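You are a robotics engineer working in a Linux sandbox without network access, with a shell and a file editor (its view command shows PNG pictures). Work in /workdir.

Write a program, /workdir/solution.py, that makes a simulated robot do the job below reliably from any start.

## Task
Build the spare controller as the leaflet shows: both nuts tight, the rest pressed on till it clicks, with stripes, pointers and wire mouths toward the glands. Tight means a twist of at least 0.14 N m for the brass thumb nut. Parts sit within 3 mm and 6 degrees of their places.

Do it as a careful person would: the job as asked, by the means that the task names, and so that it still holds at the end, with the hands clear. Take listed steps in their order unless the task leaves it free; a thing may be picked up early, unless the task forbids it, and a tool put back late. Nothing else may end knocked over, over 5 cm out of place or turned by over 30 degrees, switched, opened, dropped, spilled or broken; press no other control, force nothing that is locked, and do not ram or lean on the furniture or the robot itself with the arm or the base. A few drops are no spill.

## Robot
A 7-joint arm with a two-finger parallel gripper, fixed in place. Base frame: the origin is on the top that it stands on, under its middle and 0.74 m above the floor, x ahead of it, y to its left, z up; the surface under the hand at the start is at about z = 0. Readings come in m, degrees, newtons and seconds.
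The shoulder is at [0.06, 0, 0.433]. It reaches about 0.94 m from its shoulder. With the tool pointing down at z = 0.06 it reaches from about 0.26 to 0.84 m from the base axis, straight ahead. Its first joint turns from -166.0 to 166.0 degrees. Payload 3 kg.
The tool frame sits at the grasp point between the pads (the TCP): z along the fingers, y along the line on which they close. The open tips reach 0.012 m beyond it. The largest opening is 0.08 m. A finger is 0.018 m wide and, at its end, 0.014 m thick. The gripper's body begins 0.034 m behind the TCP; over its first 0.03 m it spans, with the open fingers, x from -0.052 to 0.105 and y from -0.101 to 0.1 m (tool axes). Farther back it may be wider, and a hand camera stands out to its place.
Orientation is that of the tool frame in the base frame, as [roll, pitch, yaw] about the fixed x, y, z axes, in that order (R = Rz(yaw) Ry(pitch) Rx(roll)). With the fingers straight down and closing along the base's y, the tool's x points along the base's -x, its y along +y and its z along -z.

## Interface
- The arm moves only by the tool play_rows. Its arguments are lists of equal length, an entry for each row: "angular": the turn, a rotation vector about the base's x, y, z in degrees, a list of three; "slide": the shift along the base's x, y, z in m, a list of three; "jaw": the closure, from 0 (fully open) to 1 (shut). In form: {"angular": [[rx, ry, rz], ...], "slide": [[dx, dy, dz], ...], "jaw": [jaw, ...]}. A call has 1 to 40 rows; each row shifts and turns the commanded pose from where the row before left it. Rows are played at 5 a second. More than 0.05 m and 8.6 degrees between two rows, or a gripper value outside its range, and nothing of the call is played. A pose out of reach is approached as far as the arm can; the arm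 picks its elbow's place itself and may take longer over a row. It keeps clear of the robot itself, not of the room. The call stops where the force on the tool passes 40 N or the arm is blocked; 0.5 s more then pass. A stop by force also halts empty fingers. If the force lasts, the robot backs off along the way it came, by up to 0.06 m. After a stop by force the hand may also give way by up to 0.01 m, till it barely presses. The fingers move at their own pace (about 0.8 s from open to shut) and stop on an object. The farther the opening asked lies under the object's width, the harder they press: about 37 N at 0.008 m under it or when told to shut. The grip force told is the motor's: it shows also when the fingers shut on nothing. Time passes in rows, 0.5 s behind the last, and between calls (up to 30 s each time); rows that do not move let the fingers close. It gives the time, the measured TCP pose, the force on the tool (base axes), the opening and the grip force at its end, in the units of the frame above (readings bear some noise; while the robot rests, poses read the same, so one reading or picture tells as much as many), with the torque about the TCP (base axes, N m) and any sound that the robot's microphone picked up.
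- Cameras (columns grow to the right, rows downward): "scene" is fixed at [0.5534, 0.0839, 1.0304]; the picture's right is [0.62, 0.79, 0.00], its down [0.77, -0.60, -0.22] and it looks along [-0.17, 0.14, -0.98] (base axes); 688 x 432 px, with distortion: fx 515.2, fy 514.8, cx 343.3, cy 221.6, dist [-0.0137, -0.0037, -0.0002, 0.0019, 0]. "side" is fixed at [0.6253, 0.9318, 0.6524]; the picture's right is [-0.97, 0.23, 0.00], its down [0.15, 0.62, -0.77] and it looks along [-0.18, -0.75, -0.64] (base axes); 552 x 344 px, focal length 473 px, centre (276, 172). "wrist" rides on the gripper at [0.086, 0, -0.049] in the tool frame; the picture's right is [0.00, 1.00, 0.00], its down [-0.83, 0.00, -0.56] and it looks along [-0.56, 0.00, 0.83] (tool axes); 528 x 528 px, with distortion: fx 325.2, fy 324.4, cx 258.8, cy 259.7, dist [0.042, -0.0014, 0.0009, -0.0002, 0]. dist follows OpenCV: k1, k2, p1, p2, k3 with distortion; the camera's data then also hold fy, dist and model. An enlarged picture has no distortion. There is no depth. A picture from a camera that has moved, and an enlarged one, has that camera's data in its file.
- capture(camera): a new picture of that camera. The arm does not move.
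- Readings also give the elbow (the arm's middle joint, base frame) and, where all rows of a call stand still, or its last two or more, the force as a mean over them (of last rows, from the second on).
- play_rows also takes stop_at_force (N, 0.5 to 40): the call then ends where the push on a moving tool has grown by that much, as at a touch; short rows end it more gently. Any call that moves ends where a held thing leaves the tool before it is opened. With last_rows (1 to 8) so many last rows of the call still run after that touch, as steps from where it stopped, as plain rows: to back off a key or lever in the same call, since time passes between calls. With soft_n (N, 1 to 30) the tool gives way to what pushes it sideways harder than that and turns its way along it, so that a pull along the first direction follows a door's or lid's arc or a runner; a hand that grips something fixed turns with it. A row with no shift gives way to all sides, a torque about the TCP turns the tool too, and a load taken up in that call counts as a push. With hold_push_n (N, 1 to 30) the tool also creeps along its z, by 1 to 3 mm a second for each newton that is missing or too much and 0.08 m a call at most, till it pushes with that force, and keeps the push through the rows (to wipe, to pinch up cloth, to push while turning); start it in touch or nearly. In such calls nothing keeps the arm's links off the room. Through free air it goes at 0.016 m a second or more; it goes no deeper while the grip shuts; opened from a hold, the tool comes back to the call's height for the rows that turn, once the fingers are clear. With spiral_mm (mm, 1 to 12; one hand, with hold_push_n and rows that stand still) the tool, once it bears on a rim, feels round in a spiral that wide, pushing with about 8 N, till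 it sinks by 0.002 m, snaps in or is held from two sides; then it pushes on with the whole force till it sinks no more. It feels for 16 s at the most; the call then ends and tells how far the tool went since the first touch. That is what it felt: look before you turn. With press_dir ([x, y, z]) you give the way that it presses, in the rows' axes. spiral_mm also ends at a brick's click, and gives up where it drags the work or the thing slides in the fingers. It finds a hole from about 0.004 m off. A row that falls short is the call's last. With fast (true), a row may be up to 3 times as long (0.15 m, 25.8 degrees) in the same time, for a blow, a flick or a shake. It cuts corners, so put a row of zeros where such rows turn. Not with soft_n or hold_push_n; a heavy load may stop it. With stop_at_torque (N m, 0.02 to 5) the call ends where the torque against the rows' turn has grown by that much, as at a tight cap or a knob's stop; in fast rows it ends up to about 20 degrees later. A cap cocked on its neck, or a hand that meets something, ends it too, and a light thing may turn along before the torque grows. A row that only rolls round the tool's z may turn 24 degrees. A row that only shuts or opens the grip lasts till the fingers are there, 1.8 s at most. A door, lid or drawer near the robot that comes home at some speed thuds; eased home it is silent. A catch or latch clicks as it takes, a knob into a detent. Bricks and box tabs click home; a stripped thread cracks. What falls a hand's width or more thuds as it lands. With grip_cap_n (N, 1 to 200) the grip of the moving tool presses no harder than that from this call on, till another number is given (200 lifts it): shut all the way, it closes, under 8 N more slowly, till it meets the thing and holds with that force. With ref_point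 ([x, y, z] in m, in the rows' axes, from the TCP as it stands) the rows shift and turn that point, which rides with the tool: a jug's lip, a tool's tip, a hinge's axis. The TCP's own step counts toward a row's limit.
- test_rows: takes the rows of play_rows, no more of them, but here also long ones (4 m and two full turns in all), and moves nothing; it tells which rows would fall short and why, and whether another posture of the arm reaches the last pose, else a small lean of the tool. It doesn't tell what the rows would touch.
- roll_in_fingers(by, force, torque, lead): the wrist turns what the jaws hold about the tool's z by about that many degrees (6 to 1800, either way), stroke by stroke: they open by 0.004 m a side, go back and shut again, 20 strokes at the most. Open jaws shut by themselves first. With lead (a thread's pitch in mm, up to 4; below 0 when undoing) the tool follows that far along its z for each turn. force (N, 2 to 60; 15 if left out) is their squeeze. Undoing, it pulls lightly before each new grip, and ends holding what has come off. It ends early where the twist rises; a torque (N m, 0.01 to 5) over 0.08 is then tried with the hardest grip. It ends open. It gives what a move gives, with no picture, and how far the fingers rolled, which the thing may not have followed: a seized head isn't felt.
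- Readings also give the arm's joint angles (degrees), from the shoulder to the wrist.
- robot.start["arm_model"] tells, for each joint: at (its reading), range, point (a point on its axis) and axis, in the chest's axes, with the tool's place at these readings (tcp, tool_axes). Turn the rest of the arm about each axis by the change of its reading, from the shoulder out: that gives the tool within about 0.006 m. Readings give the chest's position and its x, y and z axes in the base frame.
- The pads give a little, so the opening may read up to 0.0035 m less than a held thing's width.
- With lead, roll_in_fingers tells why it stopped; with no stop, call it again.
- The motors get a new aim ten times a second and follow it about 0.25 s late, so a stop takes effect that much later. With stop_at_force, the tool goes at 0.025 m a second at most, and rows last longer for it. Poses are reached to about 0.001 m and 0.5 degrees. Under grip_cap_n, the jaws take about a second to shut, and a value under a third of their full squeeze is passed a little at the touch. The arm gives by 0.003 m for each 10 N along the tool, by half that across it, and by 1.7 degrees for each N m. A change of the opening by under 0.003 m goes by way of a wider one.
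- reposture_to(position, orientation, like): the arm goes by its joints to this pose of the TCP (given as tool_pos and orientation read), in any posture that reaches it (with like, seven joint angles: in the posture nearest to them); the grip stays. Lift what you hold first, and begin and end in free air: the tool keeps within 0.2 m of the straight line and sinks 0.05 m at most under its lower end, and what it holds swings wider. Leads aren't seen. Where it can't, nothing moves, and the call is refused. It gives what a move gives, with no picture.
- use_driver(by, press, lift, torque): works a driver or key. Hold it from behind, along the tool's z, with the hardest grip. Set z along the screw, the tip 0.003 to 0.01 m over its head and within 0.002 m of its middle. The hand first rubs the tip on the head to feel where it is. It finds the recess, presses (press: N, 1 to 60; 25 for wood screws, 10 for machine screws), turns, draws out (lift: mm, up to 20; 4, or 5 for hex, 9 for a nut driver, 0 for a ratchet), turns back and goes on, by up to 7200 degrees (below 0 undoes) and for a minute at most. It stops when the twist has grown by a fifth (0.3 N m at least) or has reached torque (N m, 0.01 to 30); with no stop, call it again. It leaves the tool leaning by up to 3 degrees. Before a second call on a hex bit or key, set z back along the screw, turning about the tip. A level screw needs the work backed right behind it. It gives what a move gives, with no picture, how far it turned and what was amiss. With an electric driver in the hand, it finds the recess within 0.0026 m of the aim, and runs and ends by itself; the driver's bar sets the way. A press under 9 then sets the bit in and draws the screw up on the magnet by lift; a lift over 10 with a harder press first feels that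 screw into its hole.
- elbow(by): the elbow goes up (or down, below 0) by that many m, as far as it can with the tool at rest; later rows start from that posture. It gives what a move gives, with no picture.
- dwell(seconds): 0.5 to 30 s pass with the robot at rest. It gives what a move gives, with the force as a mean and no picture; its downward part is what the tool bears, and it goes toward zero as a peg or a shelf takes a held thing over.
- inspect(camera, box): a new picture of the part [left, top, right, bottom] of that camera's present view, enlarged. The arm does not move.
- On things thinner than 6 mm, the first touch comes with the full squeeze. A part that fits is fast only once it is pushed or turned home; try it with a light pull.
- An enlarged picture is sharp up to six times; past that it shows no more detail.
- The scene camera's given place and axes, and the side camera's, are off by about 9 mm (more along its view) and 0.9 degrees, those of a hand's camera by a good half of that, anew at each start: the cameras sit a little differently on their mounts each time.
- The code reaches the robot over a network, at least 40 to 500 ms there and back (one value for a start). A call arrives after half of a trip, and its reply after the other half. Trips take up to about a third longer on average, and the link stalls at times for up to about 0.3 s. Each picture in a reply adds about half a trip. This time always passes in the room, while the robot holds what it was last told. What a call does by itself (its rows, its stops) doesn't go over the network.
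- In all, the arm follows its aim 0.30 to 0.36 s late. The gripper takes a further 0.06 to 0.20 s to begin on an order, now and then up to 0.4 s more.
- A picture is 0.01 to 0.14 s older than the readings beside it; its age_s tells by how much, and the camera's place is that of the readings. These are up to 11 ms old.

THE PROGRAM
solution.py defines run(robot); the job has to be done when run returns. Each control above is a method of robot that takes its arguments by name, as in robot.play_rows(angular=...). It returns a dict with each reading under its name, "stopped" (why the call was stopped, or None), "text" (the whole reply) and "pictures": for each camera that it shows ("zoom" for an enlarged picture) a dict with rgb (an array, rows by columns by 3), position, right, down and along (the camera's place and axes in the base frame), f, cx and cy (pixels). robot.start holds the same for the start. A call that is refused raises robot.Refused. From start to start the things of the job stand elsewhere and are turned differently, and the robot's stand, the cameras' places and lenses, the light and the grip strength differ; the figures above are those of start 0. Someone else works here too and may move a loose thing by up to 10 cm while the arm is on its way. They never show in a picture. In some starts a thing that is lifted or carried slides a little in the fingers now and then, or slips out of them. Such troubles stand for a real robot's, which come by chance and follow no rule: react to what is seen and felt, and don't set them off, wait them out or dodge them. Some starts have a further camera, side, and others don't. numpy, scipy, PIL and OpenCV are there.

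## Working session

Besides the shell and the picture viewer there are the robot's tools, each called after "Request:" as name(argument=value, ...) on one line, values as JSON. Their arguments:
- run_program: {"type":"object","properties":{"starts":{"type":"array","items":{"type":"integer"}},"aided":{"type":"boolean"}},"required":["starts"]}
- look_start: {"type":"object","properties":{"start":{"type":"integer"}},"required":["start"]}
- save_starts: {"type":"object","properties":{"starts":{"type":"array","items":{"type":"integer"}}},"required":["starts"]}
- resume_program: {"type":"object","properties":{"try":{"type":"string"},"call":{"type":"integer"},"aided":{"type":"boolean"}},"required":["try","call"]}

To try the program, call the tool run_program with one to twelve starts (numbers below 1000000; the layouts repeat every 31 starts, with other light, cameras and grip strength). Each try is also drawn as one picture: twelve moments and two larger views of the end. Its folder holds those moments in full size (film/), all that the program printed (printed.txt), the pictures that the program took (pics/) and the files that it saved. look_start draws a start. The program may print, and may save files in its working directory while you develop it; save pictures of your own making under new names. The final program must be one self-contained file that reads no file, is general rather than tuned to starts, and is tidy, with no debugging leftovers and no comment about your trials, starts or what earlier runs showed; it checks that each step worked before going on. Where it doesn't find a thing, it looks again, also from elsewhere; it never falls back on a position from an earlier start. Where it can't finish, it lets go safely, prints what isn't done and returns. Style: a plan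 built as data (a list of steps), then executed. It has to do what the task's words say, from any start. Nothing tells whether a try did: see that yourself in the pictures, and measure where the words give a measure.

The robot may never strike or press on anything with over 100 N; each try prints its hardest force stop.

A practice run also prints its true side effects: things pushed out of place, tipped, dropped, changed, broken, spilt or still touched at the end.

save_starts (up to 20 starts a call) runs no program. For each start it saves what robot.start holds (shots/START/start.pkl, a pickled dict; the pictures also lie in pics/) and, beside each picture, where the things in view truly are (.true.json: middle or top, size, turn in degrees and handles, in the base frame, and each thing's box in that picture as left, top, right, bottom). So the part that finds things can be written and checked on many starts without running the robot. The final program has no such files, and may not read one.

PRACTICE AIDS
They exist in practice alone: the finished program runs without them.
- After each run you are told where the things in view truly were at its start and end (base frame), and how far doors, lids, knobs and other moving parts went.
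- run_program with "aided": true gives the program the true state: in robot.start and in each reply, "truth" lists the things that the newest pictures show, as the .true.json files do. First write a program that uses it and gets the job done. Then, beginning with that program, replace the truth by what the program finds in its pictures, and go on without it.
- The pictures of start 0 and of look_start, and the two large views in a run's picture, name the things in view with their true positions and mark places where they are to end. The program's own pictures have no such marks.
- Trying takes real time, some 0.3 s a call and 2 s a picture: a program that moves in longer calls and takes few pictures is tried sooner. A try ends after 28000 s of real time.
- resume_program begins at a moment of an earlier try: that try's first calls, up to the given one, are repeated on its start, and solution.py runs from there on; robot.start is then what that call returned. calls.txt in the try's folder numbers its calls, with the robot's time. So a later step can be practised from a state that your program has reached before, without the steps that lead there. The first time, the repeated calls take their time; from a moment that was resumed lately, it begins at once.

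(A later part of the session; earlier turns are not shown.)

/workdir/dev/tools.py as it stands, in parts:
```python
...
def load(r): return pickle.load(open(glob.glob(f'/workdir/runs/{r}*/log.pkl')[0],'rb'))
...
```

```bash
cd /workdir; cat src/09_grasps.py src/10_skills.py
```

```text
# ---------------------------------------------------------------- holds and the choice of grasps

HOVER = 60  # how far above its goal the hand begins to come down
PAD = np.float32([(x, 0, z) for x in np.linspace(-9, 9, 13) for z in np.linspace(-5.3, TIP, 13)])
PAD_DEPTHS = np.min([9 - np.abs(PAD[:, 0]), TIP - PAD[:, 2], PAD[:, 2] + 5.3], 0)


def above(tool, by=HOVER):
    return shift(0, 0, by) @ tool


class Hold:
    """How a thing sits in the fingers: its pose in the tool's frame, or a batch of such poses.

    lean is its turn about the closing line from upright, with its foot away from the camera;
    bite is how far the pads reach over it, and pivot the middle of where they touch."""

    def __init__(self, kind, pose):
        self.kind, self.pose = kind, pose
        middle, size = kind.handle
        self.width = np.where(np.abs(pose[..., 1, 0]) > 0.7, size[0], size[1])[()]
        self.lean = np.degrees(np.arctan2(pose[..., 0, 2], -pose[..., 2, 2]))
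        pad = carried(shift(-middle) @ inverse(pose), PAD)
        touching = (np.abs(pad) <= ((1.5, 1.5, size[2] / 2) if kind.is_round else size / 2)).all(-1)
        shares = touching / np.maximum(touching.sum(-1, keepdims=True, dtype=np.float32), 1)
        self.bite, self.pivot = (touching * PAD_DEPTHS).max(-1), shares @ PAD
        spread = np.sqrt(np.maximum(0, shares @ (PAD ** 2).sum(1) - (self.pivot ** 2).sum(-1)))
        aside = np.linalg.norm((shares[..., None] * pad[..., :2]).sum(-2), axis=-1)
        self.weakness = 0.4 * np.maximum(0, 7 - self.bite) + 0.4 * np.maximum(0, 4.5 - spread) + aside / 3
        self.swivels = (self.lean > 25) & (self.lean < 108) & (len(kind.pins) > 0)

    def swivelled(self, by):
        """The hold once the thing has turned by that much about the pivot."""
        turns = np.broadcast_to(np.eye(4), (*np.shape(by), 4, 4)).copy()
        turns[..., :3, :3] = Rotation.from_rotvec(np.multiply.outer(by, Y), degrees=True).as_matrix()
        turns[..., :3, 3] = self.pivot - (turns[..., :3, :3] @ self.pivot[..., None])[..., 0]
        return Hold(self.kind, turns @ self.pose)


def sunk(terrain, tools, openings, margin):
    """How far the hand, that far open, is too low at each pose to keep that margin from everything."""
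    depths = terrain.sunk(tools, PALM_POINTS, 7)
    for side in (-1, 1):
        fingers = tools.copy()
        fingers[:, :3, 3] += side * tools[:, :3, 1] * np.reshape(openings, (-1, 1)) / 2
        depths = np.maximum(depths, terrain.sunk(fingers, FINGER_POINTS * (1, side, 1), margin))
    return depths


def ways_round(kind, seats):
    """All poses in which a thing of that kind can take these seats."""
    return np.array([seat @ turn(Z * spin) for seat in seats for spin in range(0, 360, kind.alike or 90)]).reshape(-1, 4, 4)


class Planner:
    """Chooses grasps and what follows them by costs; an infinite cost means that it can't be done."""

    GAPS = ((6, 2, 0), (4, 1, 1), (2.3, 0, 3))  # from each pad to the thing, the margin from others, the cost
    REACHES = np.array([shift(aside, 0, down) @ turn(Y * tilt) @ shift(0, 0, -3.5) for tilt in (-30, -15, 0, 15, 30, 45)
                        for aside in range(-15, 16, 3) for down in range(-18, 7, 3)])
    WALL_SPOTS = [flat(*spot) for spot in ((72, -WALL, -90), (-73, -WALL, -90), (-60, WALL, 90), (0, WALL, 90), (60, WALL, 90),
                                           *((96 * side, y, 90 - 90 * side) for side in (-1, 1) for y in (-40, 0, 40)))]
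    TILTS = np.arange(-30, 46, 3)
    SWIVEL, HOLDER, TABLE = 2, 5, 12  # the costs of these detours

    def __init__(self, scene):
        self.scene = scene

    def strain(self, tools, costs):
        """The costs with the arm's strain at these poses and above them, and their nearness to unknown things."""
        costs, possible = costs.copy(), np.flatnonzero(costs < np.inf)
        if len(possible):
            coarse = np.round(tools[possible, :3] * (30, 30, 30, 0.1)).reshape(-1, 12)
            _, first, group = np.unique(coarse, axis=0, return_index=True, return_inverse=True)
            some = tools[possible[first]]
            (low, one), (high, other) = map(self.scene.arm.kinematics.solve, (some, above(some)))
            strains = np.where(np.abs(low - high).max(1) < 60, one + other, np.inf) / 2
            strains += np.minimum(sunk(Terrain([], self.scene.bench.heights), some, 30, 2), 40) / 4
            costs[possible] += strains[group.ravel()]
        return costs

    def grasps(self, thing):
        """Tool poses from which the fingers can close on a thing, with the gap beside each pad and the costs."""
        kind, middle, tools = thing.kind, apply(thing.pose, thing.kind.handle[0]), [np.zeros((0, 4, 4))]
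        for azimuth in range(0, 360, 10 if kind.is_round else 90):
            closing = (thing.pose @ turn(Z * azimuth))[:3, 0]
            if abs(closing[2]) < 0.45:
                frame, ahead = shift(middle), unit(np.cross(Z, closing))
                frame[:3, :3] = np.c_[ahead, closing, np.cross(ahead, closing)]
                hold = Hold(kind, inverse(frame @ self.REACHES) @ thing.pose)
                tools.append(frame @ self.REACHES[(hold.bite > 2) & (hold.weakness < hold.weakness.min() + 2.5)])
        tools = np.concatenate(tools)
        terrain, found = self.scene.terrain(*[thing] * (kind in PARTS)), []
        widths = Hold(kind, inverse(tools) @ thing.pose).width
        closed, up = sunk(terrain, tools, widths + 2.5, 0), unit(Z - tools[:, :3, 1] * tools[:, 2, 1:2])
        left = np.ones(len(tools), bool)
        for spare, margin, cost in self.GAPS:
            raised = tools[left]
            lifts = np.maximum(closed[left], sunk(terrain, raised, widths[left] + 2 * spare, margin))
            raised[:, :3, 3] += up[left] * (lifts / up[left, 2])[:, None]
            found.append((raised, np.full(len(raised), spare), np.full(len(raised), cost)))
            left[left] = lifts > closed[left] + 0.5
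        tools, spares, costs = map(np.concatenate, zip(*found))
        hold = Hold(kind, inverse(tools) @ thing.pose)
        costs = costs + hold.weakness + np.degrees(np.arccos(np.clip(-tools[:, 2, 2], -1, 1))) / 20
        costs = self.strain(tools, np.where(hold.bite > 2, costs, np.inf))
        order = np.argsort(costs)[:np.isfinite(costs).sum()]
        keep = order[np.sort(np.unique(np.round(tools[order, :3] * (20, 20, 20, 0.6)), axis=0, return_index=True)[1])[:1200]]
        return tools[keep], spares[keep], costs[keep]

    def seatings(self, hold, seats, terrain):
        """The cost of bringing a held thing to each of these poses, for each hold of a batch."""
        tools = (seats @ inverse(hold.pose).reshape(-1, 1, 4, 4)).reshape(-1, 4, 4)
        lean, width, weakness = (np.repeat(one, len(seats)) for one in (hold.lean, hold.width, hold.weakness))
        costs, upright = np.full(len(tools), np.inf), np.abs(lean) < 33
        lack = sunk(terrain, tools[upright], width[upright] + 4, 1)
        tight = np.minimum(sunk(terrain, tools[upright], width[upright] + 6, 3), 4) / 4
        costs[upright] = np.where(lack < 3.5, lack + tight, np.inf)
        return self.strain(tools, costs + np.abs(lean) / 10 + weakness).reshape(np.size(hold.lean), len(seats))

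    def sockets(self, kind):
        """The poses in which a part can be parked in its holder."""
        holder, places = HOLDERS.get(kind, (None, ()))
        sockets = [thing.pose @ shift(x, 0, 14) for thing in self.scene.of(holder) for x in places]
        free = [socket for socket in sockets
                if all(np.linalg.norm(part.centre - apply(socket, kind.centre)) > 24 for part in self.scene.of(*PARTS))]
        return np.array([socket @ turn(Z * spin) for socket in free for spin in (0, 180)]).reshape(-1, 4, 4)

    def restings(self, hold):
        """The cost of setting a held thing down on the table with the hand at each tilt."""
        leans = np.subtract.outer(hold.lean, self.TILTS)[..., None] - np.array([0, 90, -90, 180, -180])
        faces = (np.inf, 0, 0, 8, 8) if hold.kind in HOLDERS else (0, 3, 3, 8, 8)
        return (np.abs(leans) / 5 + faces).min(-1) + np.abs(self.TILTS) / 30

    def choices(self, hold, seats, *without):
        """For each hold of a batch: the costs of each seat, of each socket in a holder, and of the table."""
        detour = 1 if len(seats) else 0
        return (self.seatings(hold, seats, self.scene.terrain(*without, ground=POST + SOCKET)),
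                self.seatings(hold, self.sockets(hold.kind), self.scene.terrain(*without)) + detour * self.HOLDER,
                self.restings(hold).reshape(-1, len(self.TILTS)) + detour * self.TABLE)

    def grasp_for(self, thing, seats, whim=0.0):
        """The best grasp for taking a thing to one of the seats, or just away; whim lets chance have a say."""
        tools, spares, costs = self.grasps(thing)
        if not len(tools):
            return SimpleNamespace(thing=thing, cost=np.inf)
        hold = Hold(thing.kind, inverse(tools) @ thing.pose)
        direct, swivelled = np.hstack(self.choices(hold, seats, thing)).min(1), np.full(len(tools), np.inf)
        if len(seats) and hold.swivels.any():
            some = Hold(thing.kind, hold.pose[hold.swivels])
            swivelled[hold.swivels] = np.hstack(self.choices(some.swivelled(some.lean), seats, thing)[:2]).min(1) + self.SWIVEL
        costs += np.minimum(direct, swivelled) + whim * self.scene.chance.random(len(tools))
        best = costs.argmin()
        return SimpleNamespace(thing=thing, cost=costs[best], hold=Hold(thing.kind, hold.pose[best]), spare=spares[best],
                               swivel=swivelled[best] < direct[best])

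    def swivel_path(self, hold):
        """Tool poses that turn a loosely held part upright with its pins against the case's wall, or None."""
        steep = np.clip(hold.lean - 50, 0, 45)
        turned = np.linspace(0, hold.lean, 19)
        tools = np.array([pointing_down(0, tilt) for tilt in np.minimum(steep, hold.lean - turned)])
        poses = hold.swivelled(turned).pose
        tools[:, :3, 3] = -carried(tools @ poses, hold.kind.pins).min(1) * (1, 0, 1)
        tools[:, 2, 3] += RIM - 6.5 + 3 * np.minimum(1, turned / (hold.lean - steep))
        tools, poses = np.r_[[shift(5, 0, 0) @ tools[0]], tools, [shift(3, 0, 0) @ tools[-1]]], poses[np.r_[0, :19, 18]]
        paths = self.scene.case.pose @ np.array(self.WALL_SPOTS)[:, None] @ tools
        terrain, others, costs = self.scene.terrain(), self.scene.terrain(self.scene.case), []
        for path in paths:
            depth = max(sunk(terrain, path, hold.width, 1).max(), others.sunk(path @ poses, hold.kind.shape.corners, 5).max())
            costs.append(depth if depth < 3 else np.inf)
        costs = self.strain(paths[:, ::10].reshape(-1, 4, 4), np.repeat(costs, 3)).reshape(-1, 3).mean(1)
        joints = self.scene.arm.kinematics.solve(paths[:, ::10].reshape(-1, 4, 4))[0].reshape(-1, 3, 7)
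        costs += np.where(np.ptp(joints, axis=1).max(1) < 90, np.abs(joints[:, 0] - self.scene.arm.joints).max(1) / 200, np.inf)
        return paths[costs.argmin()] if costs.min() < np.inf else None

    def resting_place(self, hold):
        """The tool's pose for setting a held thing down on a clear piece of the table."""
        scene, bench, costs = self.scene, self.scene.bench, self.restings(hold)
        terrain = scene.terrain()
        free = bench.bare & bench.top & (terrain.under(bench.places, 0) < 1)
        room = bench.STEP * cv2.distanceTransform(np.uint8(free), cv2.DIST_L2, 5) - hold.kind.shape.radius
        merits = np.minimum(room, 70) - np.abs(np.hypot(*bench.places[..., :2].transpose(2, 0, 1)) - 520) / 8
        merits -= np.linalg.norm(bench.places - scene.case.centre, axis=2) / 15 + 8 * scene.chance.random(room.shape)
        spots = bench.places.reshape(-1, 3)[np.argsort(-np.where(room > 10, merits, -1e9), axis=None)[:200:25]]
        tilts = np.argsort(costs)[:8]
        ways = np.array([pointing_down(side, self.TILTS[tilt]) for tilt in tilts for side in range(0, 360, 30)])
        points = carried(ways @ hold.pose, hold.kind.shape.corners)
        ways[:, :3, 3] = -np.c_[points[..., :2].mean(1), points[..., 2].min(1)]
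        tools = np.concatenate([shift(spot) @ ways for spot in spots])
        lack = sunk(terrain, tools, hold.width + 10, 2)
        tools[:, 2, 3] += lack
        return tools[self.strain(tools, lack + np.tile(costs[tilts].repeat(12), len(spots))).argmin()]


# ---------------------------------------------------------------- handling

class Fitter:
    """Takes things up, turns them and puts them in their places."""

    LIGHT, FIRM = 4, 200  # limits of the grip: one that lets a part swivel, and none
    PRESS = 24  # the force with which a part is pressed home
    TIGHT = 0.2  # the twist for a nut, in N m

    def __init__(self, robot):
        self.arm = Arm(robot)
        self.scene = Scene(self.arm)
        self.planner = Planner(self.scene)
        self.whim = 0.0

    def come_down(self, tool, short):
        """From above, stop that far short of a pose and get exactly over it."""
        if self.arm.feel(above(tool, short), 5, 4) > 3:
            raise Trouble("something is under the hand")
        self.arm.settle(above(tool, short))

    def pick(self, grasp):
        arm, thing, hold = self.arm, grasp.thing, grasp.hold
        self.scene.go(above(thing.pose @ inverse(hold.pose)))
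        arm.grip(hold.width + 2 * grasp.spare)
        if not self.scene.confirm(thing):
            self.scene.things.remove(thing)
            raise Trouble(f"the {thing.kind.name} isn't where it was", thing.centre)
        tool = thing.pose @ inverse(hold.pose)
        self.come_down(tool, 30)
        if arm.feel(tool, 4, 2) > 3:
            raise Trouble(f"the fingers don't get round the {thing.kind.name}")
        if arm.reply["stopped"]:
            arm.rise(0.8)
        arm.grip(0, self.LIGHT if grasp.swivel else self.FIRM)
        if not -4 < arm.opening - hold.width < 2.5:
            arm.grip(max(arm.opening, hold.width) + 2 * grasp.spare)
            raise Trouble(f"the fingers didn't close on the {thing.kind.name} as planned")
        self.scene.things.remove(thing)
        arm.load = Hold(thing.kind, shift(apply(inverse(arm.pose), tool[:3, 3]) * (1, 0, 1)) @ hold.pose)
        arm.rise(12, step=4)
        arm.rise(HOVER - 12, step=12)

    def examine(self):
        """Bring the hold up to date; tell whether it was about as expected."""
        expected = self.arm.load
        pose, support = self.scene.measure_hold()
        if support > 0.12:
            self.arm.load = Hold(expected.kind, pose)
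        distance, turned = gap(expected.pose, self.arm.load.pose)
        return distance < 2 and turned < 5

    def swivel(self):
        """Turn the loosely held part upright by stroking its pins against the case's wall."""
        arm, path = self.arm, self.planner.swivel_path(self.arm.load)
        if path is not None:
            self.scene.go(above(path[0]))
            self.come_down(path[0], 0)
            arm.glide(*path[1:], step=5, bend=5, stop_at_force=10)
            arm.load = arm.load.swivelled(arm.load.lean)
            arm.rise(HOVER, step=12)

    def let_go(self, spare):
        """Open the fingers by that much on each side and lift the hand; the load is then a thing on its own."""
        arm, hold, self.arm.load = self.arm, self.arm.load, None
        thing = self.scene.add(hold.kind, arm.pose @ hold.pose)
        arm.grip(hold.width + 2 * spare)
        arm.rise(24, step=4)
        arm.rise(HOVER - 24, step=12)
        return thing

    def restudy(self, thing):
        """Look at a thing that was just let go of."""
        if thing.kind in FLAT_THINGS:
            return self.scene.study_flat(thing)
        self.scene.things.remove(thing)
        if not self.scene.study(thing.centre, thing.kind.paint):
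            raise Trouble(f"the {thing.kind.name} isn't where it was put", thing.centre)

    def set_down(self):
        """Put the load on a clear piece of the table."""
        tool = self.planner.resting_place(self.arm.load)
        self.scene.go(above(tool))
        self.arm.feel(above(tool, 8), 4, 4)
        if not self.arm.reply["stopped"]:
            self.arm.feel(above(tool, -6), 2.5, 1)
        self.restudy(self.let_go(5))

    def enter(self, seat, within):
        """Lower the load into or onto its seat, feeling for the way in; tell whether it got that near."""
        arm, hold = self.arm, self.arm.load
        tool = seat @ inverse(hold.pose)
        self.come_down(tool, hold.kind.entry + 3)
        if arm.feel(above(tool, -1), 4, 1) > within:
            arm.play(arm.STILL.repeat(3, 0), hold_push_n=10, spiral_mm=4, press_dir=[0, 0, -1])
            arm.aim = arm.pose
        return arm.pose[2, 3] - tool[2, 3] < within

    def unload(self):
        """Take the pressure off what the hand bears on."""
        for _ in range(3):
            force = np.asarray(self.arm.reply["contact_force"])
            if np.linalg.norm(force) > 3:
                self.arm.glide(shift(force / 3.2) @ self.arm.aim, step=3, rest=2)

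    def park(self):
        """Stand the load in its holder, to take it up again another way."""
        kind = self.arm.load.kind
        holder = self.scene.of(HOLDERS[kind][0])[0]
        self.scene.study_flat(holder)
        sockets = self.planner.sockets(kind)
        socket = sockets[self.planner.seatings(self.arm.load, sockets, self.scene.terrain()).argmin()]
        self.scene.go(above(socket @ inverse(self.arm.load.pose)))
        self.examine()
        if not self.enter(socket, kind.entry - 3):
            raise Trouble(f"the {kind.name} doesn't go into its holder", holder.centre)
        self.unload()
        self.restudy(self.let_go(4))

    def bring(self, seats):
        """Take the load over the best of these seats and return that seat, or else park it or set it down."""
        for _ in range(4):
            costs = self.planner.choices(self.arm.load, seats)
            least = [cost.min(initial=np.inf) for cost in costs]
            if min(least) < least[0] or not len(seats):
                break
            seat = seats[costs[0].argmin()]
            self.scene.go(above(seat @ inverse(self.arm.load.pose)))
            if self.examine():
                return seat
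        self.park() if least[1] < least[2] else self.set_down()
        return None

    def fetch(self, things, seats):
        """Take up the handiest of these things, and bring it over a seat if it can go straight there."""
        grasp = min((self.planner.grasp_for(thing, seats, self.whim) for thing in things), key=lambda grasp: grasp.cost)
        if grasp.cost == np.inf:
            raise Trouble(f"the fingers have no room at the {grasp.thing.kind.name}")
        self.pick(grasp)
        for _ in range(2 * grasp.swivel):
            if self.arm.load.swivels:
                self.swivel()
                self.examine()
        self.arm.grip(0, self.FIRM)
        return self.bring(seats)

    def insert(self, kind, seats, within):
        """Get a loose thing of that kind that near to one of the seats, and return the seat."""
        for _ in range(4):
            if not self.scene.loose(kind):
                raise Trouble(f"no {kind.name} is to be seen")
            seat = self.fetch(self.scene.loose(kind), ways_round(kind, seats))
            for _ in range(3 * (seat is not None)):
                if self.enter(seat, within):
                    return seat
                self.arm.glide(above(seat @ inverse(self.arm.load.pose)), step=6)
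                self.examine()
            if self.arm.load:
                raise Trouble(f"the {kind.name} doesn't go into its place")
        raise Trouble(f"no way was found to hold the {kind.name} over its place")

    def press_with_tips(self, part, seat):
        """Press a part home with the shut fingers."""
        arm, top = self.arm, apply(seat, Z * (part.kind.size[2] + TIP))
        tools = np.array([shift(top) @ pointing_down(side) for side in range(0, 360, 15)])
        terrain = self.scene.terrain(part)
        tool = tools[self.planner.strain(tools, sunk(terrain, tools, 0, 1) + sunk(terrain, tools, 0, 4) / 10).argmin()]
        self.scene.go(above(tool))
        arm.grip(0, self.FIRM)
        self.come_down(tool, part.kind.entry + 6)
        arm.feel(above(tool, -15), self.PRESS, 1)
        arm.glide(above(tool), step=6)

    def sits(self, thing, seat, count=2):
        """Whether new views show a thing in its seat."""
        shape, others = thing.kind.shape, self.scene.around(thing.centre, but=thing)
        views = self.scene.look(apply(seat, shape.middle), count, 250, 2 * shape.radius + 30, slant=40)
        pose, support = fit_edges(shape, seat, views, (3, 2, 1.3, 0.9), (2, 2, 3, 2, 2, 5), others=others)
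        seen = support.mean() > 0.15 and likeness(shape, pose, views, others)[thing.kind.paint] > 0.3
        thing.pose = pose
        return seen and gap(pose, seat)[0] < 2 and unlikeness(thing.kind, pose, seat) < 5

    def screw(self, seat):
        """Run down the nut that sits on its stud; tell whether it got tight."""
        arm = self.arm
        tools = np.array([seat @ shift(0, 0, 26) @ pointing_down(side) for side in range(0, 360, 30)])
        joints, strains = arm.kinematics.solve(tools)
        tool = tools[(strains + np.abs(joints[:, 6] - arm.joints[6]) / 100).argmin()]
        self.scene.go(above(tool))
        arm.grip(30)
        self.come_down(tool, 0)
        for _ in range(5):
            text = arm.note(arm.robot.roll_in_fingers(by=720, lead=1.0, torque=self.TIGHT))["stopped"]
            if text:
                break
        arm.aim = arm.pose
        arm.grip(34)
        arm.rise(HOVER, step=8)
        return "torque asked for" in (text or "")
```

```bash
cd /workdir; cat src/11_plan.py dev/hook.py res dev/g1.py dev/g2.py; ls runs | tail -20; head -c 2500 runs/025_start0/printed.txt
```

```text
# ---------------------------------------------------------------- the job

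class Job(Fitter):
    """The steps of the leaflet. Each either ends with its work checked or raises Trouble."""

    ATTEMPTS = 6

    def take_stock(self):
        self.scene.take_stock()

    def clear_site(self):
        """Take away the parts that lie in the case or on the board."""
        for _ in range(8):
            sites = [(thing.kind.shape, inverse(thing.pose)) for thing in self.scene.of(CASE, BOARD)]
            lying = [part for part in self.scene.loose(*PARTS) for shape, back in sites
                     if shape.distance(apply(back, [part.centre]) * (1, 1, 0) + Z * (shape.low[2] + 1 + 4 * (shape is CASE.shape)))[0] < 0]
            if not lying:
                return
            self.fetch(lying, ways_round(lying[0].kind, []))
        raise Trouble("the case doesn't get empty")

    def set_board(self):
        seat = self.scene.case.pose @ shift(0, 0, POST)
        self.clear_site()
        for board in self.scene.loose(BOARD):
            self.scene.study_flat(board)
        self.insert(BOARD, [seat], 3)
        self.unload()
        board = self.let_go(5)
        if not self.sits(board, seat, 4):
            raise Trouble("the board doesn't lie on its posts")
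        board.loose = False

    def seats(self, kind, places):
        """The seats at these places on the board that are still free."""
        seats = [self.scene.of(BOARD)[0].pose @ shift(place) for place in places]
        fixed = [part for part in self.scene.of(kind) if not part.loose]
        return [seat for seat in seats if all(gap(seat, part.pose)[0] > 8 for part in fixed)]

    def fasten(self, kind, *places):
        while self.seats(kind, places):
            seat = self.insert(kind, self.seats(kind, places), 7)
            self.unload()
            nut = self.let_go(4)
            if not (self.screw(seat) and self.sits(nut, seat)):
                raise Trouble("the nut isn't tight on the board")
            nut.loose = False

    def press_on(self, kind, *places):
        while self.seats(kind, places):
            self.arm.sounds = ""
            seat = self.insert(kind, self.seats(kind, places), kind.entry - 2)
            self.arm.feel(above(seat @ inverse(self.arm.load.pose), -15), self.PRESS, 1)
            self.unload()
            part = self.let_go(2.2)
            if not self.arm.sounds:
                self.press_with_tips(part, seat)
            if not self.sits(part, seat):
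                raise Trouble(f"the {kind.name} doesn't sit in its place")
            part.loose = False

    def recover(self, trouble):
        """Get the hand free and empty, and look again at what lies where."""
        arm = self.arm
        place = trouble.args[1] if len(trouble.args) > 1 else arm.pose[:3, 3]
        if arm.load and arm.opening < arm.load.width - 4.5:
            arm.load = None
        if arm.load:
            self.set_down()
        if self.scene.case:
            self.scene.search(place)

    def perform(self, step):
        """Do a step, recovering from what goes wrong; return the last trouble if it can't be done."""
        trouble = None
        for attempt in range(self.ATTEMPTS):
            self.whim = 0.7 * attempt
            try:
                if trouble:
                    self.recover(trouble)
                step.action(self, *step.arguments)
                return None
            except Trouble as new:
                trouble = new
                print(f"{step.title}: {trouble.args[0]}")
        return trouble

    def withdraw(self):
        """Leave the hand empty and high above the table."""
        try:
            if self.arm.load:
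                self.set_down()
            self.scene.go(turn(Z * heading(self.arm.pose[:3, 3])) @ shift(430, 0, 330) @ pointing_down(180))
        except Trouble as trouble:
            print(trouble.args[0])


def step(title, action, *arguments):
    return SimpleNamespace(title=title, action=action, arguments=arguments)


PLAN = [  # places are in the board's frame
    step("find the things", Job.take_stock),
    step("board onto the studs", Job.set_board),
    step("both nuts tight", Job.fasten, NUT, *((x, y, 2) for x, y in STUDS)),
    step("both capacitors", Job.press_on, CAPACITOR, (-36, 33, SOCKET), (-4, 33, SOCKET)),
    step("relay", Job.press_on, RELAY, (-52, -2, SOCKET)),
    step("fuse", Job.press_on, FUSE, (38, 0, SOCKET)),
    step("two-way plug", Job.press_on, PLUGS[2], (-50, -36, SOCKET)),
    step("three-way plug", Job.press_on, PLUGS[3], (-12, -36, SOCKET)),
    step("four-way plug", Job.press_on, PLUGS[4], (32, -36, SOCKET)),
    step("both knobs", Job.press_on, KNOB, (34, 34, 10.5), (66, 34, 10.5)),
]


def run(robot):
    job = Job(robot)
    for number, step in enumerate(PLAN):
        if job.perform(step):
            print("Not done:", "; ".join(left.title for left in PLAN[number:]))
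            break
    else:
        print("The controller is built.")
    job.withdraw()


# ======== development only
import pickle,time,os,traceback,resource
np.set_printoptions(precision=2,suppress=True,linewidth=200)
LOG=[]; TRUTH={}; STATES={}; FULL=[]; RESUME=None; ONLY=None; GOON=False
NAMES={'capacitor':'capac','relay':'relay','fuse':'blade fuse','2-way plug':'two-way','3-way plug':'three-way','4-way plug':'four-way','knob':'control knob','thumb nut':'thumb nut','circuit board':'circuit b','short holder':'short parts','long holder':'long parts'}
KINDS={k.name:k for k in (CASE,BOARD,SHORT_HOLDER,LONG_HOLDER,LEAFLET,PLATE,*PARTS)}
BORING=('t','tool_pos','orientation','contact_force','ft_torque','gripper_width','grasp_force','joint angles','elbow','chest position','chest axes','stops so far',"joints allow a turn about the tool's z of")
class Spy:
    def __init__(s,r): s.r=r; s.start=r.start; s.Refused=r.Refused; s.n=0; s.truth=[]; s.t=0; s.tag=''
    def __getattr__(s,name):
        f=getattr(s.r,name)
        def call(**k):
            s.n+=1; r=f(**k); s.t=r.get('t',s.t)
            if name in('capture','inspect'):
                s.truth=r.get('truth') or []
                for t in s.truth:
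                    if 'centre' in t: TRUTH[t['name'],tuple(np.round(t['centre'],2))]=t
                p=dict(list(r['pictures'].values())[0]); p['rgb']=cv2.imencode('.png',p['rgb'])[1]; L=JOB.arm.load
                LOG.append(dict(n=s.n,pic=p,tool=pose_of(r) if 'tool_pos' in r else None,truth=s.truth,w=r.get('gripper_width'),load=L and (L.kind.name,L.pose),tag='/'.join(STACK),things=[(t.kind.name,t.pose) for t in JOB.scene.things]))
            else:
                o={a:b for a,b in k.items() if a not in('slide','angular','jaw')}
                FULL.append(f"{s.n} {s.t:.0f} {'/'.join(STACK[-3:])} {name if name!='play_rows' else len(k['jaw'])} {o or ''} {np.round(pose_of(r)[:3,3],1)} F{r['contact_force']} w{r['gripper_width']*1000:.1f} "+' | '.join(l for l in r['text'].split('\n') if l.split(':')[0] not in BORING))
            return r
        return call
def say(*a): print(f'[{SPY.n} {SPY.t:.0f}]',*a,flush=True); FULL.append('>> '+' '.join(map(str,a)))
def note(*a): FULL.append('>> '+' '.join(map(str,a)))
def versus(kind,pose):
    T=[t for t in SPY.truth if NAMES.get(kind.name,'??') in t['name'] and 'centre' in t]
    if not T: return ''
    c=apply(pose,kind.shape.middle); t=min(T,key=lambda t:np.linalg.norm(np.array(t['centre'])*1000-c))
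    dy=(heading(pose[:3,0])-t['yaw']+180)%360-180; dy=0 if not kind.alike else (dy+90)%180-90 if kind.alike==180 else dy
    return f"err {(c-np.array(t['centre'])*1000).round(1)} yaw {dy:.0f} tilt {angle(pose[:3,2],Z):.0f}/{t['tilt']}"
STACK=[]
def wrap(owner,name,after=None,stack=False):
    f=owner[name] if isinstance(owner,dict) else getattr(owner,name)
    def g(*a,**k):
        if stack: STACK.append(name)
        try: r=f(*a,**k)
        finally:
            if stack: STACK.pop()
        if after: after(r,*a,**k)
        return r
    if isinstance(owner,dict): owner[name]=g
    else: setattr(owner,name,g)
def dump():
    scene=JOB.scene
    pickle.dump(dict(log=LOG,truth=list(TRUTH.values()),nominal=scene.arm.mount,mount=scene.mount,wood=scene.wood,things=STATES[min(STATES)]['things'] if STATES else [(t.kind.name,t.pose,t.loose) for t in scene.things],start={k:v for k,v in SPY.start.items() if k!='pictures'}),open('log.pkl','wb'))
    pickle.dump(STATES,open('states.pkl','wb')); open('full.txt','w').write('\n'.join(FULL)+'\n')
def keep(title):
    S=JOB.scene; B=S.bench
    if B: STATES[SPY.n]=dict(title=title,things=[(t.kind.name,t.pose,t.loose) for t in S.things],mount=S.mount,nominal=JOB.arm.mount,wood=S.wood,heights=np.uint16(B.heights[::5,::5]),bare=np.packbits(B.bare),top=np.packbits(B.top),aim=JOB.arm.aim,jaw=JOB.arm.jaw,start=START)
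def restore(st):
    S=JOB.scene; S.things=[]
    for n,p,l in st['things']: S.add(KINDS[n],p).loose=l
    S.case=S.of(CASE)[0]; S.mount=st['mount']; JOB.arm.mount=st['nominal']; S.wood=st['wood']; JOB.arm.jaw=st['jaw']
    B=S.bench=Bench.__new__(Bench); rows,columns=np.indices(np.array(Terrain.CELLS)//5); B.places=np.dstack([columns+.5,rows+.5,0*rows])*5+np.r_[Terrain.CORNER,0]
    B.heights=cv2.resize(np.float32(st['heights']),Terrain.CELLS[::-1],interpolation=cv2.INTER_NEAREST); B.bare,B.top=(np.unpackbits(st[k]).reshape(rows.shape)>0 for k in('bare','top'))
for n in 'come_down pick examine swivel let_go restudy set_down enter unload park press_with_tips sits screw recover'.split(): wrap(Job,n,stack=True)
for n in 'go study study_flat confirm survey'.split(): wrap(Scene,n,stack=True)
wrap(Arm,'settle',lambda r,s,g,**k: note('settled',twist_between(g,s.pose).round(2)),True)
wrap(globals(),'calibrate',lambda r,p,v,n: note('calibrate',round(r[2],3),twist_between(n,r[1]).round(1),round(heading(r[0][:3,0]),1)))
wrap(globals(),'find_flat',lambda r,k,*a: note('flat',k.name,round(r[1],2),r[0] is not None and versus(k,r[0])))
LAST={}
wrap(globals(),'likeness',lambda r,*a: LAST.__setitem__('like',r))
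wrap(globals(),'fit_edges',lambda r,*a,**k: LAST.__setitem__('fit',r))
wrap(Scene,'study',lambda r,s,place,paint: (note if r else say)('study',paint,place.round(),r and (r.kind.name,versus(r.kind,r.pose),round(LAST['like'][paint],2))))
def conf(f):
    def g(s,t):
        p=t.pose; r=f(s,t); (note if r else say)('confirm',t.kind.name,r,twist_between(p,LAST['fit'][0]).round(1),round(LAST['fit'][1].mean(),2),round(LAST['like'][t.kind.paint],2),versus(t.kind,t.pose)); return r
    return g
Scene.confirm=conf(Scene.confirm)
wrap(globals(),'fit_hold',lambda r,k,p,*a: note('hold',k.name,'moved',twist_between(p@shift(k.centre),r[0]@shift(k.centre)).round(1),round(r[1],2),versus(k,JOB.arm.pose@r[0])))
wrap(Job,'sits',lambda r,s,t,seat,*a: (note if r else say)('sits',t.kind.name,r,twist_between(seat,t.pose).round(1),round(LAST['fit'][1].mean(),2),round(LAST['like'][t.kind.paint],2),versus(t.kind,t.pose),s.arm.sounds))
wrap(Job,'enter',lambda r,s,seat,w: (note if r else say)('enter',s.arm.load.kind.name,r,twist_between(seat@inverse(s.arm.load.pose),s.arm.pose).round(1)))
def gf(r,s,t,*a): note('grasp',t.kind.name,t.centre.round(),round(r.cost,1),r.cost<np.inf and f"lean {r.hold.lean:.0f} w {r.hold.width:.0f} bite {r.hold.bite:.1f} spare {r.spare} swivel {r.swivel}")
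wrap(Planner,'grasp_for',gf)
def perf(f):
    def g(s,st):
        global RESUME
        if RESUME:
            if st.title!=RESUME['title']: return None
            restore(RESUME); RESUME=None
        if ONLY and ONLY[0]<=0: return None
        if ONLY: ONLY[0]-=1
        keep(st.title); note('STEP',st.title); r=f(s,st); dump()
        if r and GOON and s.scene.case:
            say('GIVEN UP',st.title)
            try: s.recover(r)
            except Trouble as t: say(t)
            return None
        return r
    return g
Job.perform=perf(Job.perform)
_init=Job.__init__
def init(s,robot):
    global JOB; JOB=s; _init(s,robot)
Job.__init__=init
_run=run
def run(robot):
    global SPY,START
    SPY=Spy(robot); START={k:v for k,v in robot.start.items() if k!='pictures'}; t0=time.time(); c0=time.process_time()
    if RESUME:
        START=RESUME['start']; SPY.start={**robot.start,'arm_model':START['arm_model'],'chest position':START['chest position'],'pictures':{'wrist':START['lens']}}
    else: START['lens']={**robot.start['pictures']['wrist'],'rgb':np.zeros((528,528,0))}
    try: _run(SPY)
    except Exception: traceback.print_exc(); print(traceback.format_exc()[-900:])
    finally: dump(); say('end',len(LOG),'pictures',round(time.time()-t0),'s real',round(time.process_time()-c0),'s cpu',resource.getrusage(0).ru_maxrss//1000,'MB')
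#!/usr/bin/env python3
# res RUN [title-prefix [steps]] : list states or build solution.py to resume at one
import sys,glob,pickle,subprocess,base64,zlib
d=glob.glob(f'/workdir/runs/{sys.argv[1]}*')[0]; S=pickle.load(open(d+'/states.pkl','rb'))
if len(sys.argv)<3: print({n:s['title'] for n,s in S.items()}); sys.exit()
n=[n for n,s in S.items() if s['title'].startswith(sys.argv[2])][0]
open('/tmp/res.py','w').write(f"import base64,zlib\nRESUME=pickle.loads(zlib.decompress(base64.b64decode({base64.b64encode(zlib.compress(pickle.dumps(S[n])))!r})))\n"+(f"ONLY=[{sys.argv[3]}]\n" if len(sys.argv)>3 else ''))
subprocess.run(['./mk','dev/hook.py','/tmp/res.py']+sys.argv[4:],cwd='/workdir'); print('resume',d.split('/')[-1],'call',n)
from e import *
import resource
SEATS={CAPACITOR:[(-36,33,10),(-4,33,10)],RELAY:[(-52,-2,10)],FUSE:[(38,0,10)],PLUGS[2]:[(-50,-36,10)],PLUGS[3]:[(-12,-36,10)],PLUGS[4]:[(32,-36,10)],KNOB:[(34,34,10.5),(66,34,10.5)],NUT:[(-72,36,2),(72,-14,2)]}
def show(g,t0,extra=''):
    t=g.thing; s=f"{t.kind.name:13} r{np.hypot(*t.centre[:2]):4.0f} z{t.centre[2]:3.0f} t{angle(t.pose[:3,2],Z):3.0f} cost {g.cost:5.1f}"
    if g.cost<np.inf:
        T=t.pose@inverse(g.hold.pose); s+=f" lean{g.hold.lean:4.0f} tilt{angle(-T[:3,2],Z):3.0f} w{g.hold.width:3.0f} bite{g.hold.bite:4.1f} gap{g.spare} {'swivel' if g.swivel else ''}"
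    print(s,extra,f"{time.time()-t0:.1f}s")
for r in sys.argv[1:]:
    D=load(r); S=scene_of(D); P=Planner(S); print('==',r)
    for t in S.of(*PARTS): S.bench.forget(t.centre,t.kind.shape.radius+12)
    for t in S.of(*PARTS):
        c=apply(inverse(S.case.pose),t.centre)
        if abs(c[0])<96 and abs(c[1])<65:
            t0=time.time(); g=P.grasp_for(t,ways_round(t.kind,[])); show(g,t0,'clear')
            S.things.remove(t)
            if g.cost<np.inf: t.pose=P.resting_place(g.hold)@g.hold.pose; print('   to',t.centre.round(),angle(t.pose[:3,2],Z).round()); S.things.append(t)
    B=S.case.pose@shift(0,0,16)
    for kind,seats in [(BOARD,[(0,0,0)]),(NUT,SEATS[NUT])]+[(k,v) for k,v in SEATS.items() if k is not NUT]:
        seats=[B@shift(s) for s in seats]
        for t in S.of(kind)[:len(seats)]:
            t0=time.time(); g=P.grasp_for(t,ways_round(kind,seats)); ex=''; k=0; S.things.remove(t)
            if g.cost<np.inf:
                h=g.hold
                if g.swivel:
                    p=P.swivel_path(h); ex+='nopath ' if p is None else f"at {apply(inverse(S.case.pose),p[-1][:3,3]).round()[:2]} "; h=h.swivelled(h.lean)
                c=P.choices(h,ways_round(kind,seats)); ex+=str([round(float(x.min(initial=99)),1) for x in c]); k=c[0].argmin()*len(seats)//c[0].size
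            show(g,t0,ex); t.pose=seats.pop(k); S.things.append(t)
print(resource.getrusage(0).ru_maxrss//1000,'MB',len(FINGER_POINTS),len(PALM_POINTS))
from e import *
CASES=[('024_start32','capacitor',256),('024_start33','fuse',292),('024_start34','capacitor',565),('024_start34','relay',805),('021_start75','capacitor',648),('021_start75','fuse',553),('021_start75','knob',333),('021_start76','fuse',842),('021_start77','knob',351),('021_start81','4-way plug',804),('021_start86','capacitor',551),('021_start76','circuit board',242)]
if __name__=='__main__':
  ims=[]
  for r,n,rad in CASES:
    D=load(r); S=scene_of(D,False); t=min(S.of(KINDS[n]),key=lambda t:abs(np.hypot(*t.centre[:2])-rad))
    H=S.terrain().heights; c=(t.centre[:2]-Terrain.CORNER).astype(int); R=110
    h=H[c[1]-R:c[1]+R,c[0]-R:c[0]+R]; im=cv2.applyColorMap(np.uint8(np.clip(np.sqrt(h/120),0,1)*255),cv2.COLORMAP_TURBO); im=cv2.resize(im,None,fx=2,fy=2,interpolation=cv2.INTER_NEAREST)
    o=np.array([2*R,2*R]); cv2.line(im,tuple(o),tuple((o-50*t.pose[:2,2]).astype(int)),(255,255,255),1); cv2.arrowedLine(im,tuple(o),tuple((o-120*unit(t.centre[:2])).astype(int)),(0,255,255),1)
    im=im[::-1].copy(); tr=truths(D,t.kind); e=min([np.linalg.norm(x-apply(t.pose,t.kind.shape.middle)) for x in tr],default=-1)
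    cv2.putText(im,f"{r[4:]} {n} r{rad} err{e:.0f}",(4,16),0,.55,(255,255,255),1); ims.append(im)
  cv2.imwrite('/tmp/p.png',grid(ims,4,440))
021_start76
021_start77
021_start78
021_start79
021_start80
021_start81
021_start82
021_start83
021_start84
021_start85
021_start86
022_start0
023_start0
024_start0
024_start32
024_start33
024_start34
025_start0
025_start33
zz
  rep 2.6s dj [-55.3 -16.6  -0.9  14.3   0.1   2.3  33.1] dev 58 sink 0 -> jerr [ 0.9 -0.1 -0.9  0.2 -0.3 -0.3  0.3] err [0.1 0.3] None []
  rep 7.0s dj [  41.1  -18.1    0.9   16.1    0.3    2.2 -249.1] dev 29 sink 0 -> jerr [-0.6 -0.1  0.8  0.1  0.3 -0.2 -0. ] err [0.4 0.3] None []
  rep 3.6s dj [-61.8  22.3  -0.8 -20.1  -0.3  -2.  111.6] dev 62 sink 0 -> jerr [ 4.7  0.  -4.8 -0.2 -0.7  0.3  0.3] err [0.1 0.4] None []
  rep 2.2s dj [-22.4 -24.5   4.8  14.    0.7  10.4 -53.2] dev 10 sink 0 -> jerr [ 2.8 -0.  -2.8 -0.  -2.2  0.   1.8] err [0.4 0.3] None []
  rep 5.0s dj [124.2   0.9   2.8   7.2   2.2  -8.1 166.7] dev 185 sink 0 -> jerr [-1.7  0.   2.  -0.1  1.3  0.2 -1.1] err [0.4 0.3] None []
  rep 4.1s dj [ -64.8   -4.5   -2.     0.8   -1.3    3.6 -131.5] dev 52 sink 0 -> jerr [ 1.2 -0.3 -1.4  0.3 -1.  -0.4  0.7] err [0.1 0.3] None []
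rows 31 7.5s plain [-61.9 -21.2   1.  157.2 -14.7  25.9  32.3] drift [-6.6 -0.2  7.2  0.1  6.5 -0.5 -5.1] None False
rows 33 8.0s plain [ 63.2  -2.8   0.  124.4  -4.8  77.9 -11.9] drift [-63.3  -3.6  61.5   0.    5.1   0.1  -5. ] None False
  rep 2.7s dj [ 63.3   3.6 -61.5  -0.   -5.1  -0.1   5. ] dev 8 sink 0 -> jerr [-11.   -0.2  10.8   0.2   0.6  -0.3  -0.6] err [0.2 0.2] None []
rows 31 7.4s plain [-62.4 -26.    0.  153.3  -0.   52.8  17.8] drift [ 39.6  -6.4 -38.9  -1.5 -23.5   4.2  18.8] None False
  rep 2.1s dj [-39.6   6.4  38.9   1.5  23.5  -4.2 -18.8] dev 12 sink 0 -> jerr [ 1.3 -0.2 -1.4  0.1 -0.6 -0.3  0.4] err [0.5 0.3] None []
rows 36 8.4s plain [ 43.1 -21.4   0.9 156.8 -23.5  53.4 -56.7] drift [-30.9  -4.2  32.2   0.9  15.8  -3.6 -12.1] None False
  rep 1.9s dj [ 30.9   4.2 -32.2  -0.9 -15.8   3.6  12.1] dev 6 sink 0 -> jerr [ 0.4 -0.1 -0.5  0.  -0.1  0.   0.2] err [0.3 0.1] None []
rows 47 11.4s plain [-56.8 -11.5  -0.5 139.5  23.2  58.2  65.8] drift [ 37.6  -3.4 -36.4   0.7  -9.8  -2.6   7.5] None False
  rep 2.0s dj [-37.6   3.4  36.4  -0.7   9.8   2.6  -7.5] dev 6 sink 0 -> jerr [ 2.  -0.2 -1.9  0.2 -0.6 -0.5  0.5] err [0.5 0.4] None []
rows 6 2.5s plain [-48.1 -29.6   0.  159.9  -0.   49.7  63.3] drift [-4.9  0.3  5.2 -0.4  3.3  0.5 -2.4] None False
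rows 5 2.2s plain [-34.3 -32.6  -1.  161.2  20.5  61.   55.7] drift [-4.8  0.8  4.9 -0.6  2.9  1.2 -2.3] None False
  rep 6.9s dj [  39.1   11.8   -3.9  -15.8  -23.4   -7.  -248.4] dev 14 sink 0 -> jerr [ 3.7 -0.1 -3.7  0.  -1.2  0.1  0.8] err [0.7 0.3] None []
{} -1 3.1s [-42.8 -26.4  40.9 144.   19.8  58.2  71.4] [480.5  -0.1 400.4] [0.02, -0.04, 0.05] ['ch
```

```bash
cd /workdir; cat dev/e.py dev/show dev/st dev/st.py dev/pic.py dev/h2.py; ls shots/0 shots/0/pics; python3 -c "
import json
d=json.load(open('shots/5/pics/000_scene.true.json'))
for t in (d if isinstance(d,list) else d.get('things',d)): print(t)
"; nproc; free -m
```

```text
import sys; sys.path.insert(0,'/workdir/dev')
from tools import *
use(globals())
import time
KINDS={k.name:k for k in (CASE,BOARD,SHORT_HOLDER,LONG_HOLDER,LEAFLET,PLATE,*PARTS)}
NAMES={'capacitor':'capac','relay':'relay','fuse':'blade fuse','2-way plug':'two-way','3-way plug':'three-way','4-way plug':'four-way','knob':'control knob','thumb nut':'thumb nut','circuit board':'circuit b','short holder':'short parts','long holder':'long parts'}
def grid(ims,n,s):
    ims=[cv2.resize(i,(s,s),interpolation=cv2.INTER_AREA) for i in ims]; ims+=[ims[0]*0]*(-len(ims)%n)
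    return np.vstack([np.hstack(ims[i:i+n]) for i in range(0,len(ims),n)])
def view_of(D,i,fringe=4.):
    l=D['log'][i]; p=dict(l['pic']); p['rgb']=cv2.imdecode(p['rgb'],1); v=View(p,camera_pose(p)@inverse(D['nominal']),D['mount'])
    for s in (0,180): v.usable[v.covered(FINGER.solids,v.tool@turn(Z*s)@shift(0,(l['w'] if l['w'] is not None else .08)*500,0),fringe*v.focus/100)]=0
    return v
class FakeArm:
    def __init__(s,D): s.kinematics=Kinematics(D['start']); s.mount=D['nominal']; s.load=None; s.joints=np.array(D['start']['joint angles']); s.pose=pose_of(D['start'])
def scene_of(D,wide=True):
    S=Scene(FakeArm(D)); S.mount=D['mount']; S.wood=D['wood']; S.things=[Thing(KINDS[t[0]],t[1]) for t in D['things']]; S.case=S.of(CASE)[0]
    if wide:
        S.wide=[view_of(D,i) for i in range(20)]
        for i,v in enumerate(S.wide): judge_paints(v,S.wood,v.focus/(480 if i<8 else 400 if i<16 else 280))
        fixed=[t for t in S.things if t.kind not in PARTS]; S.claim(S.wide,fixed); S.bench=Bench(S.wide,fixed)
    return S
def truths(D,kind): return [np.array(t['centre'])*1000 for t in D['truth'] if NAMES[kind.name] in t['name']]
#!/bin/sh
# show RUN from to : condensed log
awk -v a=$2 -v b=$3 '{ if ($1 ~ /^[0-9]+$/) n=$1; if (n>=a && n<=b) print }' runs/$1*/full.txt | grep -v -e ' [a-z_/]*go [0-9e]' -e '/settle ' | sed -e 's/the force on the tool changed by as much as was asked; the commanded pose now lies on the row.s line, as far along as the tool got/F/' -e "s/{'stop_at_force': /{s/" -e "s/{'grip_cap_n': /{g/" -e 's/mean force/mf/' -e 's/np.float64//' -e "s/{'hold_push_n': \([0-9]*\), 'spiral_mm': \([0-9.]*\), 'press_dir': [^}]*}/{SPIRAL \1 \2}/" -e 's/the tool went since the first touch/went/' | cut -c1-240
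#!/bin/sh
# st RUN step-title-regex : condensed log of a step
sed -n "/STEP $2/,/STEP [a-z]/p" runs/$1*/full.txt > runs/zz/full.txt
dev/show zz 0 99999 | grep -v -e 'settled' -e 'pick/come_down' -e 'study .*None' -e ' pick [0-9]*  ' -e ' unload ' -e 'pick 1 {g200}.* w[0-9.]* mf.*xx' | sed -e 's/ mf: \[[^]]*\]//' -e 's/stopped in row . *: it sank and bears.*/SANK/' -e "s/roll_in_fingers {[^}]*}/ROLL/" -e 's/  */ /g'
import pickle,sys,numpy as np
np.set_printoptions(precision=2,suppress=True,linewidth=200)
S=sum((pickle.load(open(f'/tmp/stats{a}.pkl','rb')) for a in sys.argv[1:]),[])
for k in sorted({s[0] for s in S}):
    A=np.array([s[1:] for s in S if s[0]==k]); print(k[:5],np.median(A[:,:3],0),'yaw',np.abs(A[:,3]).mean().round(1),'sup',np.percentile(A[:,5],[0,50]),'col',np.percentile(A[:,6],[0,50]).round(),'2nd',np.percentile(A[:,7],[50,100]))
# pic.py RUN:n,n,... RUN:n ...  -> /tmp/p.png ; overlays the believed load / things
from e import *
ims=[]; plain='-p' in sys.argv; size=int(os.environ.get('S',400)); cols=int(os.environ.get('C',4))
for a in [a for a in sys.argv[1:] if ':' in a]:
    r,ns=a.split(':'); D=load(r)
    for n in ns.split(','):
        lo,hi=(n.split('-')*2)[:2]
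        for i,l in enumerate(D['log']):
            if int(lo)<=l['n']<=int(hi):
                v=view_of(D,i); items=[]
                if not plain:
                    if l['load'] and 'examine' in l['tag']: items=[(KINDS[l['load'][0]].shape,v.tool@l['load'][1])]
                    else: items=[(KINDS[k].shape,p) for k,p in l['things'] if KINDS[k] in PARTS and v.shows(p[:3,3])]
                im=draw(v,items); im=cv2.resize(im,(size,size),interpolation=cv2.INTER_AREA); cv2.putText(im,f"{r[-3:]} {l['n']} {l['tag'][-20:]}",(3,14),0,.5,(0,255,255),1); ims.append(im)
cv2.imwrite('/tmp/p.png',grid(ims,cols,size))
from e import *
only=os.environ.get('K'); ims=[]
for r in sys.argv[1:]:
    D=load(r); print('==',r)
    for i,l in enumerate(D['log']):
        if 'examine' in l['tag'] and (not only or l['load'][0] in only.split(',')):
            k=KINDS[l['load'][0]]; v=view_of(D,i,-100) if 0 else None
            p=dict(l['pic']); p['rgb']=cv2.imdecode(p['rgb'],1); v=View(p,camera_pose(p)@inverse(D['nominal']),D['mount']); T=v.tool
            h=Hold(k,l['load'][1]); c=apply(T@h.pose,k.shape.middle); judge_paints(v,D['wood'],v.scale(c)); v.pose=D['mount']
            t=min([t for t in l['truth'] if NAMES[k.name] in t['name']],key=lambda t:np.linalg.norm(np.array(t['centre'])*1000-c))
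            F=[(FINGER,turn(Z*s)@shift(0,h.width/2,0)) for s in (0,180)]
            t0=time.time(); P,s=fit_hold(k,h.pose[None],v,F); wide=''
            if s<.3:
                G=np.array([shift(x,0,z)@q for q in h.swivelled(h.lean-np.arange(-15,106,15)).pose for x,z in((0,0),(3,2),(-2,-3))]); P,s=fit_hold(k,G,v,F); wide='wide'
            ex=''
            if k is CAPACITOR:
                Q,con=find_stripe(P,v); ex=f"stripe {gap(P,Q)[1]:.0f} con {con:.2f} yaw {(heading((T@Q)[:3,0])-t['yaw']+180)%360-180:.0f}"
            W=T@P; print(l['n'],k.name,round(s,2),'err',(apply(W,k.shape.middle)-np.array(t['centre'])*1000).round(1),f"tilt {angle(W[:3,2],Z):.0f}/{t['tilt']} yaw {(heading(W[:3,0])-t['yaw']+180)%360-180:.0f}",wide,ex,f"{time.time()-t0:.1f}s")
            ims.append(draw(v,[(k.shape,P)]))
cv2.imwrite('/tmp/p.png',grid(ims[:20],5,320))
shots/0:
pics
start.pkl

shots/0/pics:
000_scene.json
000_scene.png
000_scene.true.json
000_side.json
000_side.png
000_side.true.json
000_wrist.json
000_wrist.png
000_wrist.true.json
{'name': 'circuit board', 'centre': [0.414, 0.146, 0.013], 'size': [0.166, 0.104, 0.026], 'yaw': -90.0, 'tilt': 0, 'foot_top_z': [0.0, 0.026], 'box': [352, 172, 400, 246]}
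{'name': 'capacitor', 'centre': [0.232, 0.356, 0.011], 'size': [0.022, 0.022, 0.041], 'yaw': 168.0, 'tilt': 90, 'foot_top_z': [-0.003, 0.026], 'box': [459, 284, 470, 303]}
{'name': 'capacitor', 'centre': [0.776, 0.218, 0.011], 'size': [0.022, 0.022, 0.041], 'yaw': -96.0, 'tilt': 90, 'foot_top_z': [0.0, 0.022], 'box': [208, 246, 227, 256]}
{'name': 'relay', 'centre': [0.513, 0.141, 0.009], 'size': [0.024, 0.018, 0.032], 'yaw': -141.0, 'tilt': 90, 'foot_top_z': [0.0, 0.018], 'box': [323, 200, 338, 217]}
{'name': 'blade fuse', 'centre': [0.755, 0.446, 0.004], 'size': [0.029, 0.009, 0.029], 'yaw': 118.0, 'tilt': 89, 'foot_top_z': [-0.001, 0.009], 'box': [223, 346, 241, 363]}
{'name': 'two-way terminal plug', 'centre': [0.489, 0.31, 0.02], 'size': [0.016, 0.014, 0.024], 'yaw': -67.0, 'tilt': 0, 'foot_top_z': [0.008, 0.033], 'box': [343, 277, 352, 287]}
{'name': 'three-way terminal plug', 'centre': [0.826, 0.287, 0.012], 'size': [0.024, 0.014, 0.024], 'yaw': -179.0, 'tilt': 0, 'foot_top_z': [0.0, 0.025], 'box': [190, 280, 204, 288]}
{'name': 'four-way terminal plug', 'centre': [0.517, 0.389, 0.012], 'size': [0.031, 0.014, 0.024], 'yaw': 92.0, 'tilt': 0, 'foot_top_z': [0.0, 0.025], 'box': [334, 312, 342, 327]}
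{'name': 'control knob', 'centre': [0.058, 0.407, 0.009], 'size': [0.016, 0.015, 0.017], 'yaw': 19.0, 'tilt': 0, 'foot_top_z': [0.0, 0.017], 'box': [540, 306, 550, 314]}
{'name': 'control knob', 'centre': [0.351, 0.439, 0.009], 'size': [0.016, 0.015, 0.017], 'yaw': -148.0, 'tilt': 0, 'foot_top_z': [0.0, 0.017], 'box': [411, 332, 419, 340]}
{'name': 'brass thumb nut', 'centre': [0.5, 0.231, 0.01], 'size': [0.019, 0.019, 0.019], 'yaw': -28.0, 'tilt': 0, 'foot_top_z': [0.0, 0.019], 'box': [335, 243, 344, 251]}
{'name': 'brass thumb nut', 'centre': [0.56, 0.203, 0.01], 'size': [0.019, 0.019, 0.019], 'yaw': -83.0, 'tilt': 0, 'foot_top_z': [0.0, 0.019], 'box': [308, 233, 317, 241]}
{'name': 'long parts holder', 'centre': [0.67, 0.315, 0.007], 'size': [0.204, 0.048, 0.014], 'yaw': 0.0, 'tilt': 0, 'foot_top_z': [0.0, 0.014], 'box': [222, 277, 313, 305]}
{'name': 'short parts holder', 'centre': [0.65, 0.4, 0.007], 'size': [0.156, 0.048, 0.014], 'yaw': 0.0, 'tilt': 0, 'foot_top_z': [0.0, 0.014], 'box': [243, 315, 314, 343]}
2
               total        used        free      shared  buff/cache   available
Mem:            3987         350        3565          13         297        3636
Swap:              0           0           0
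```

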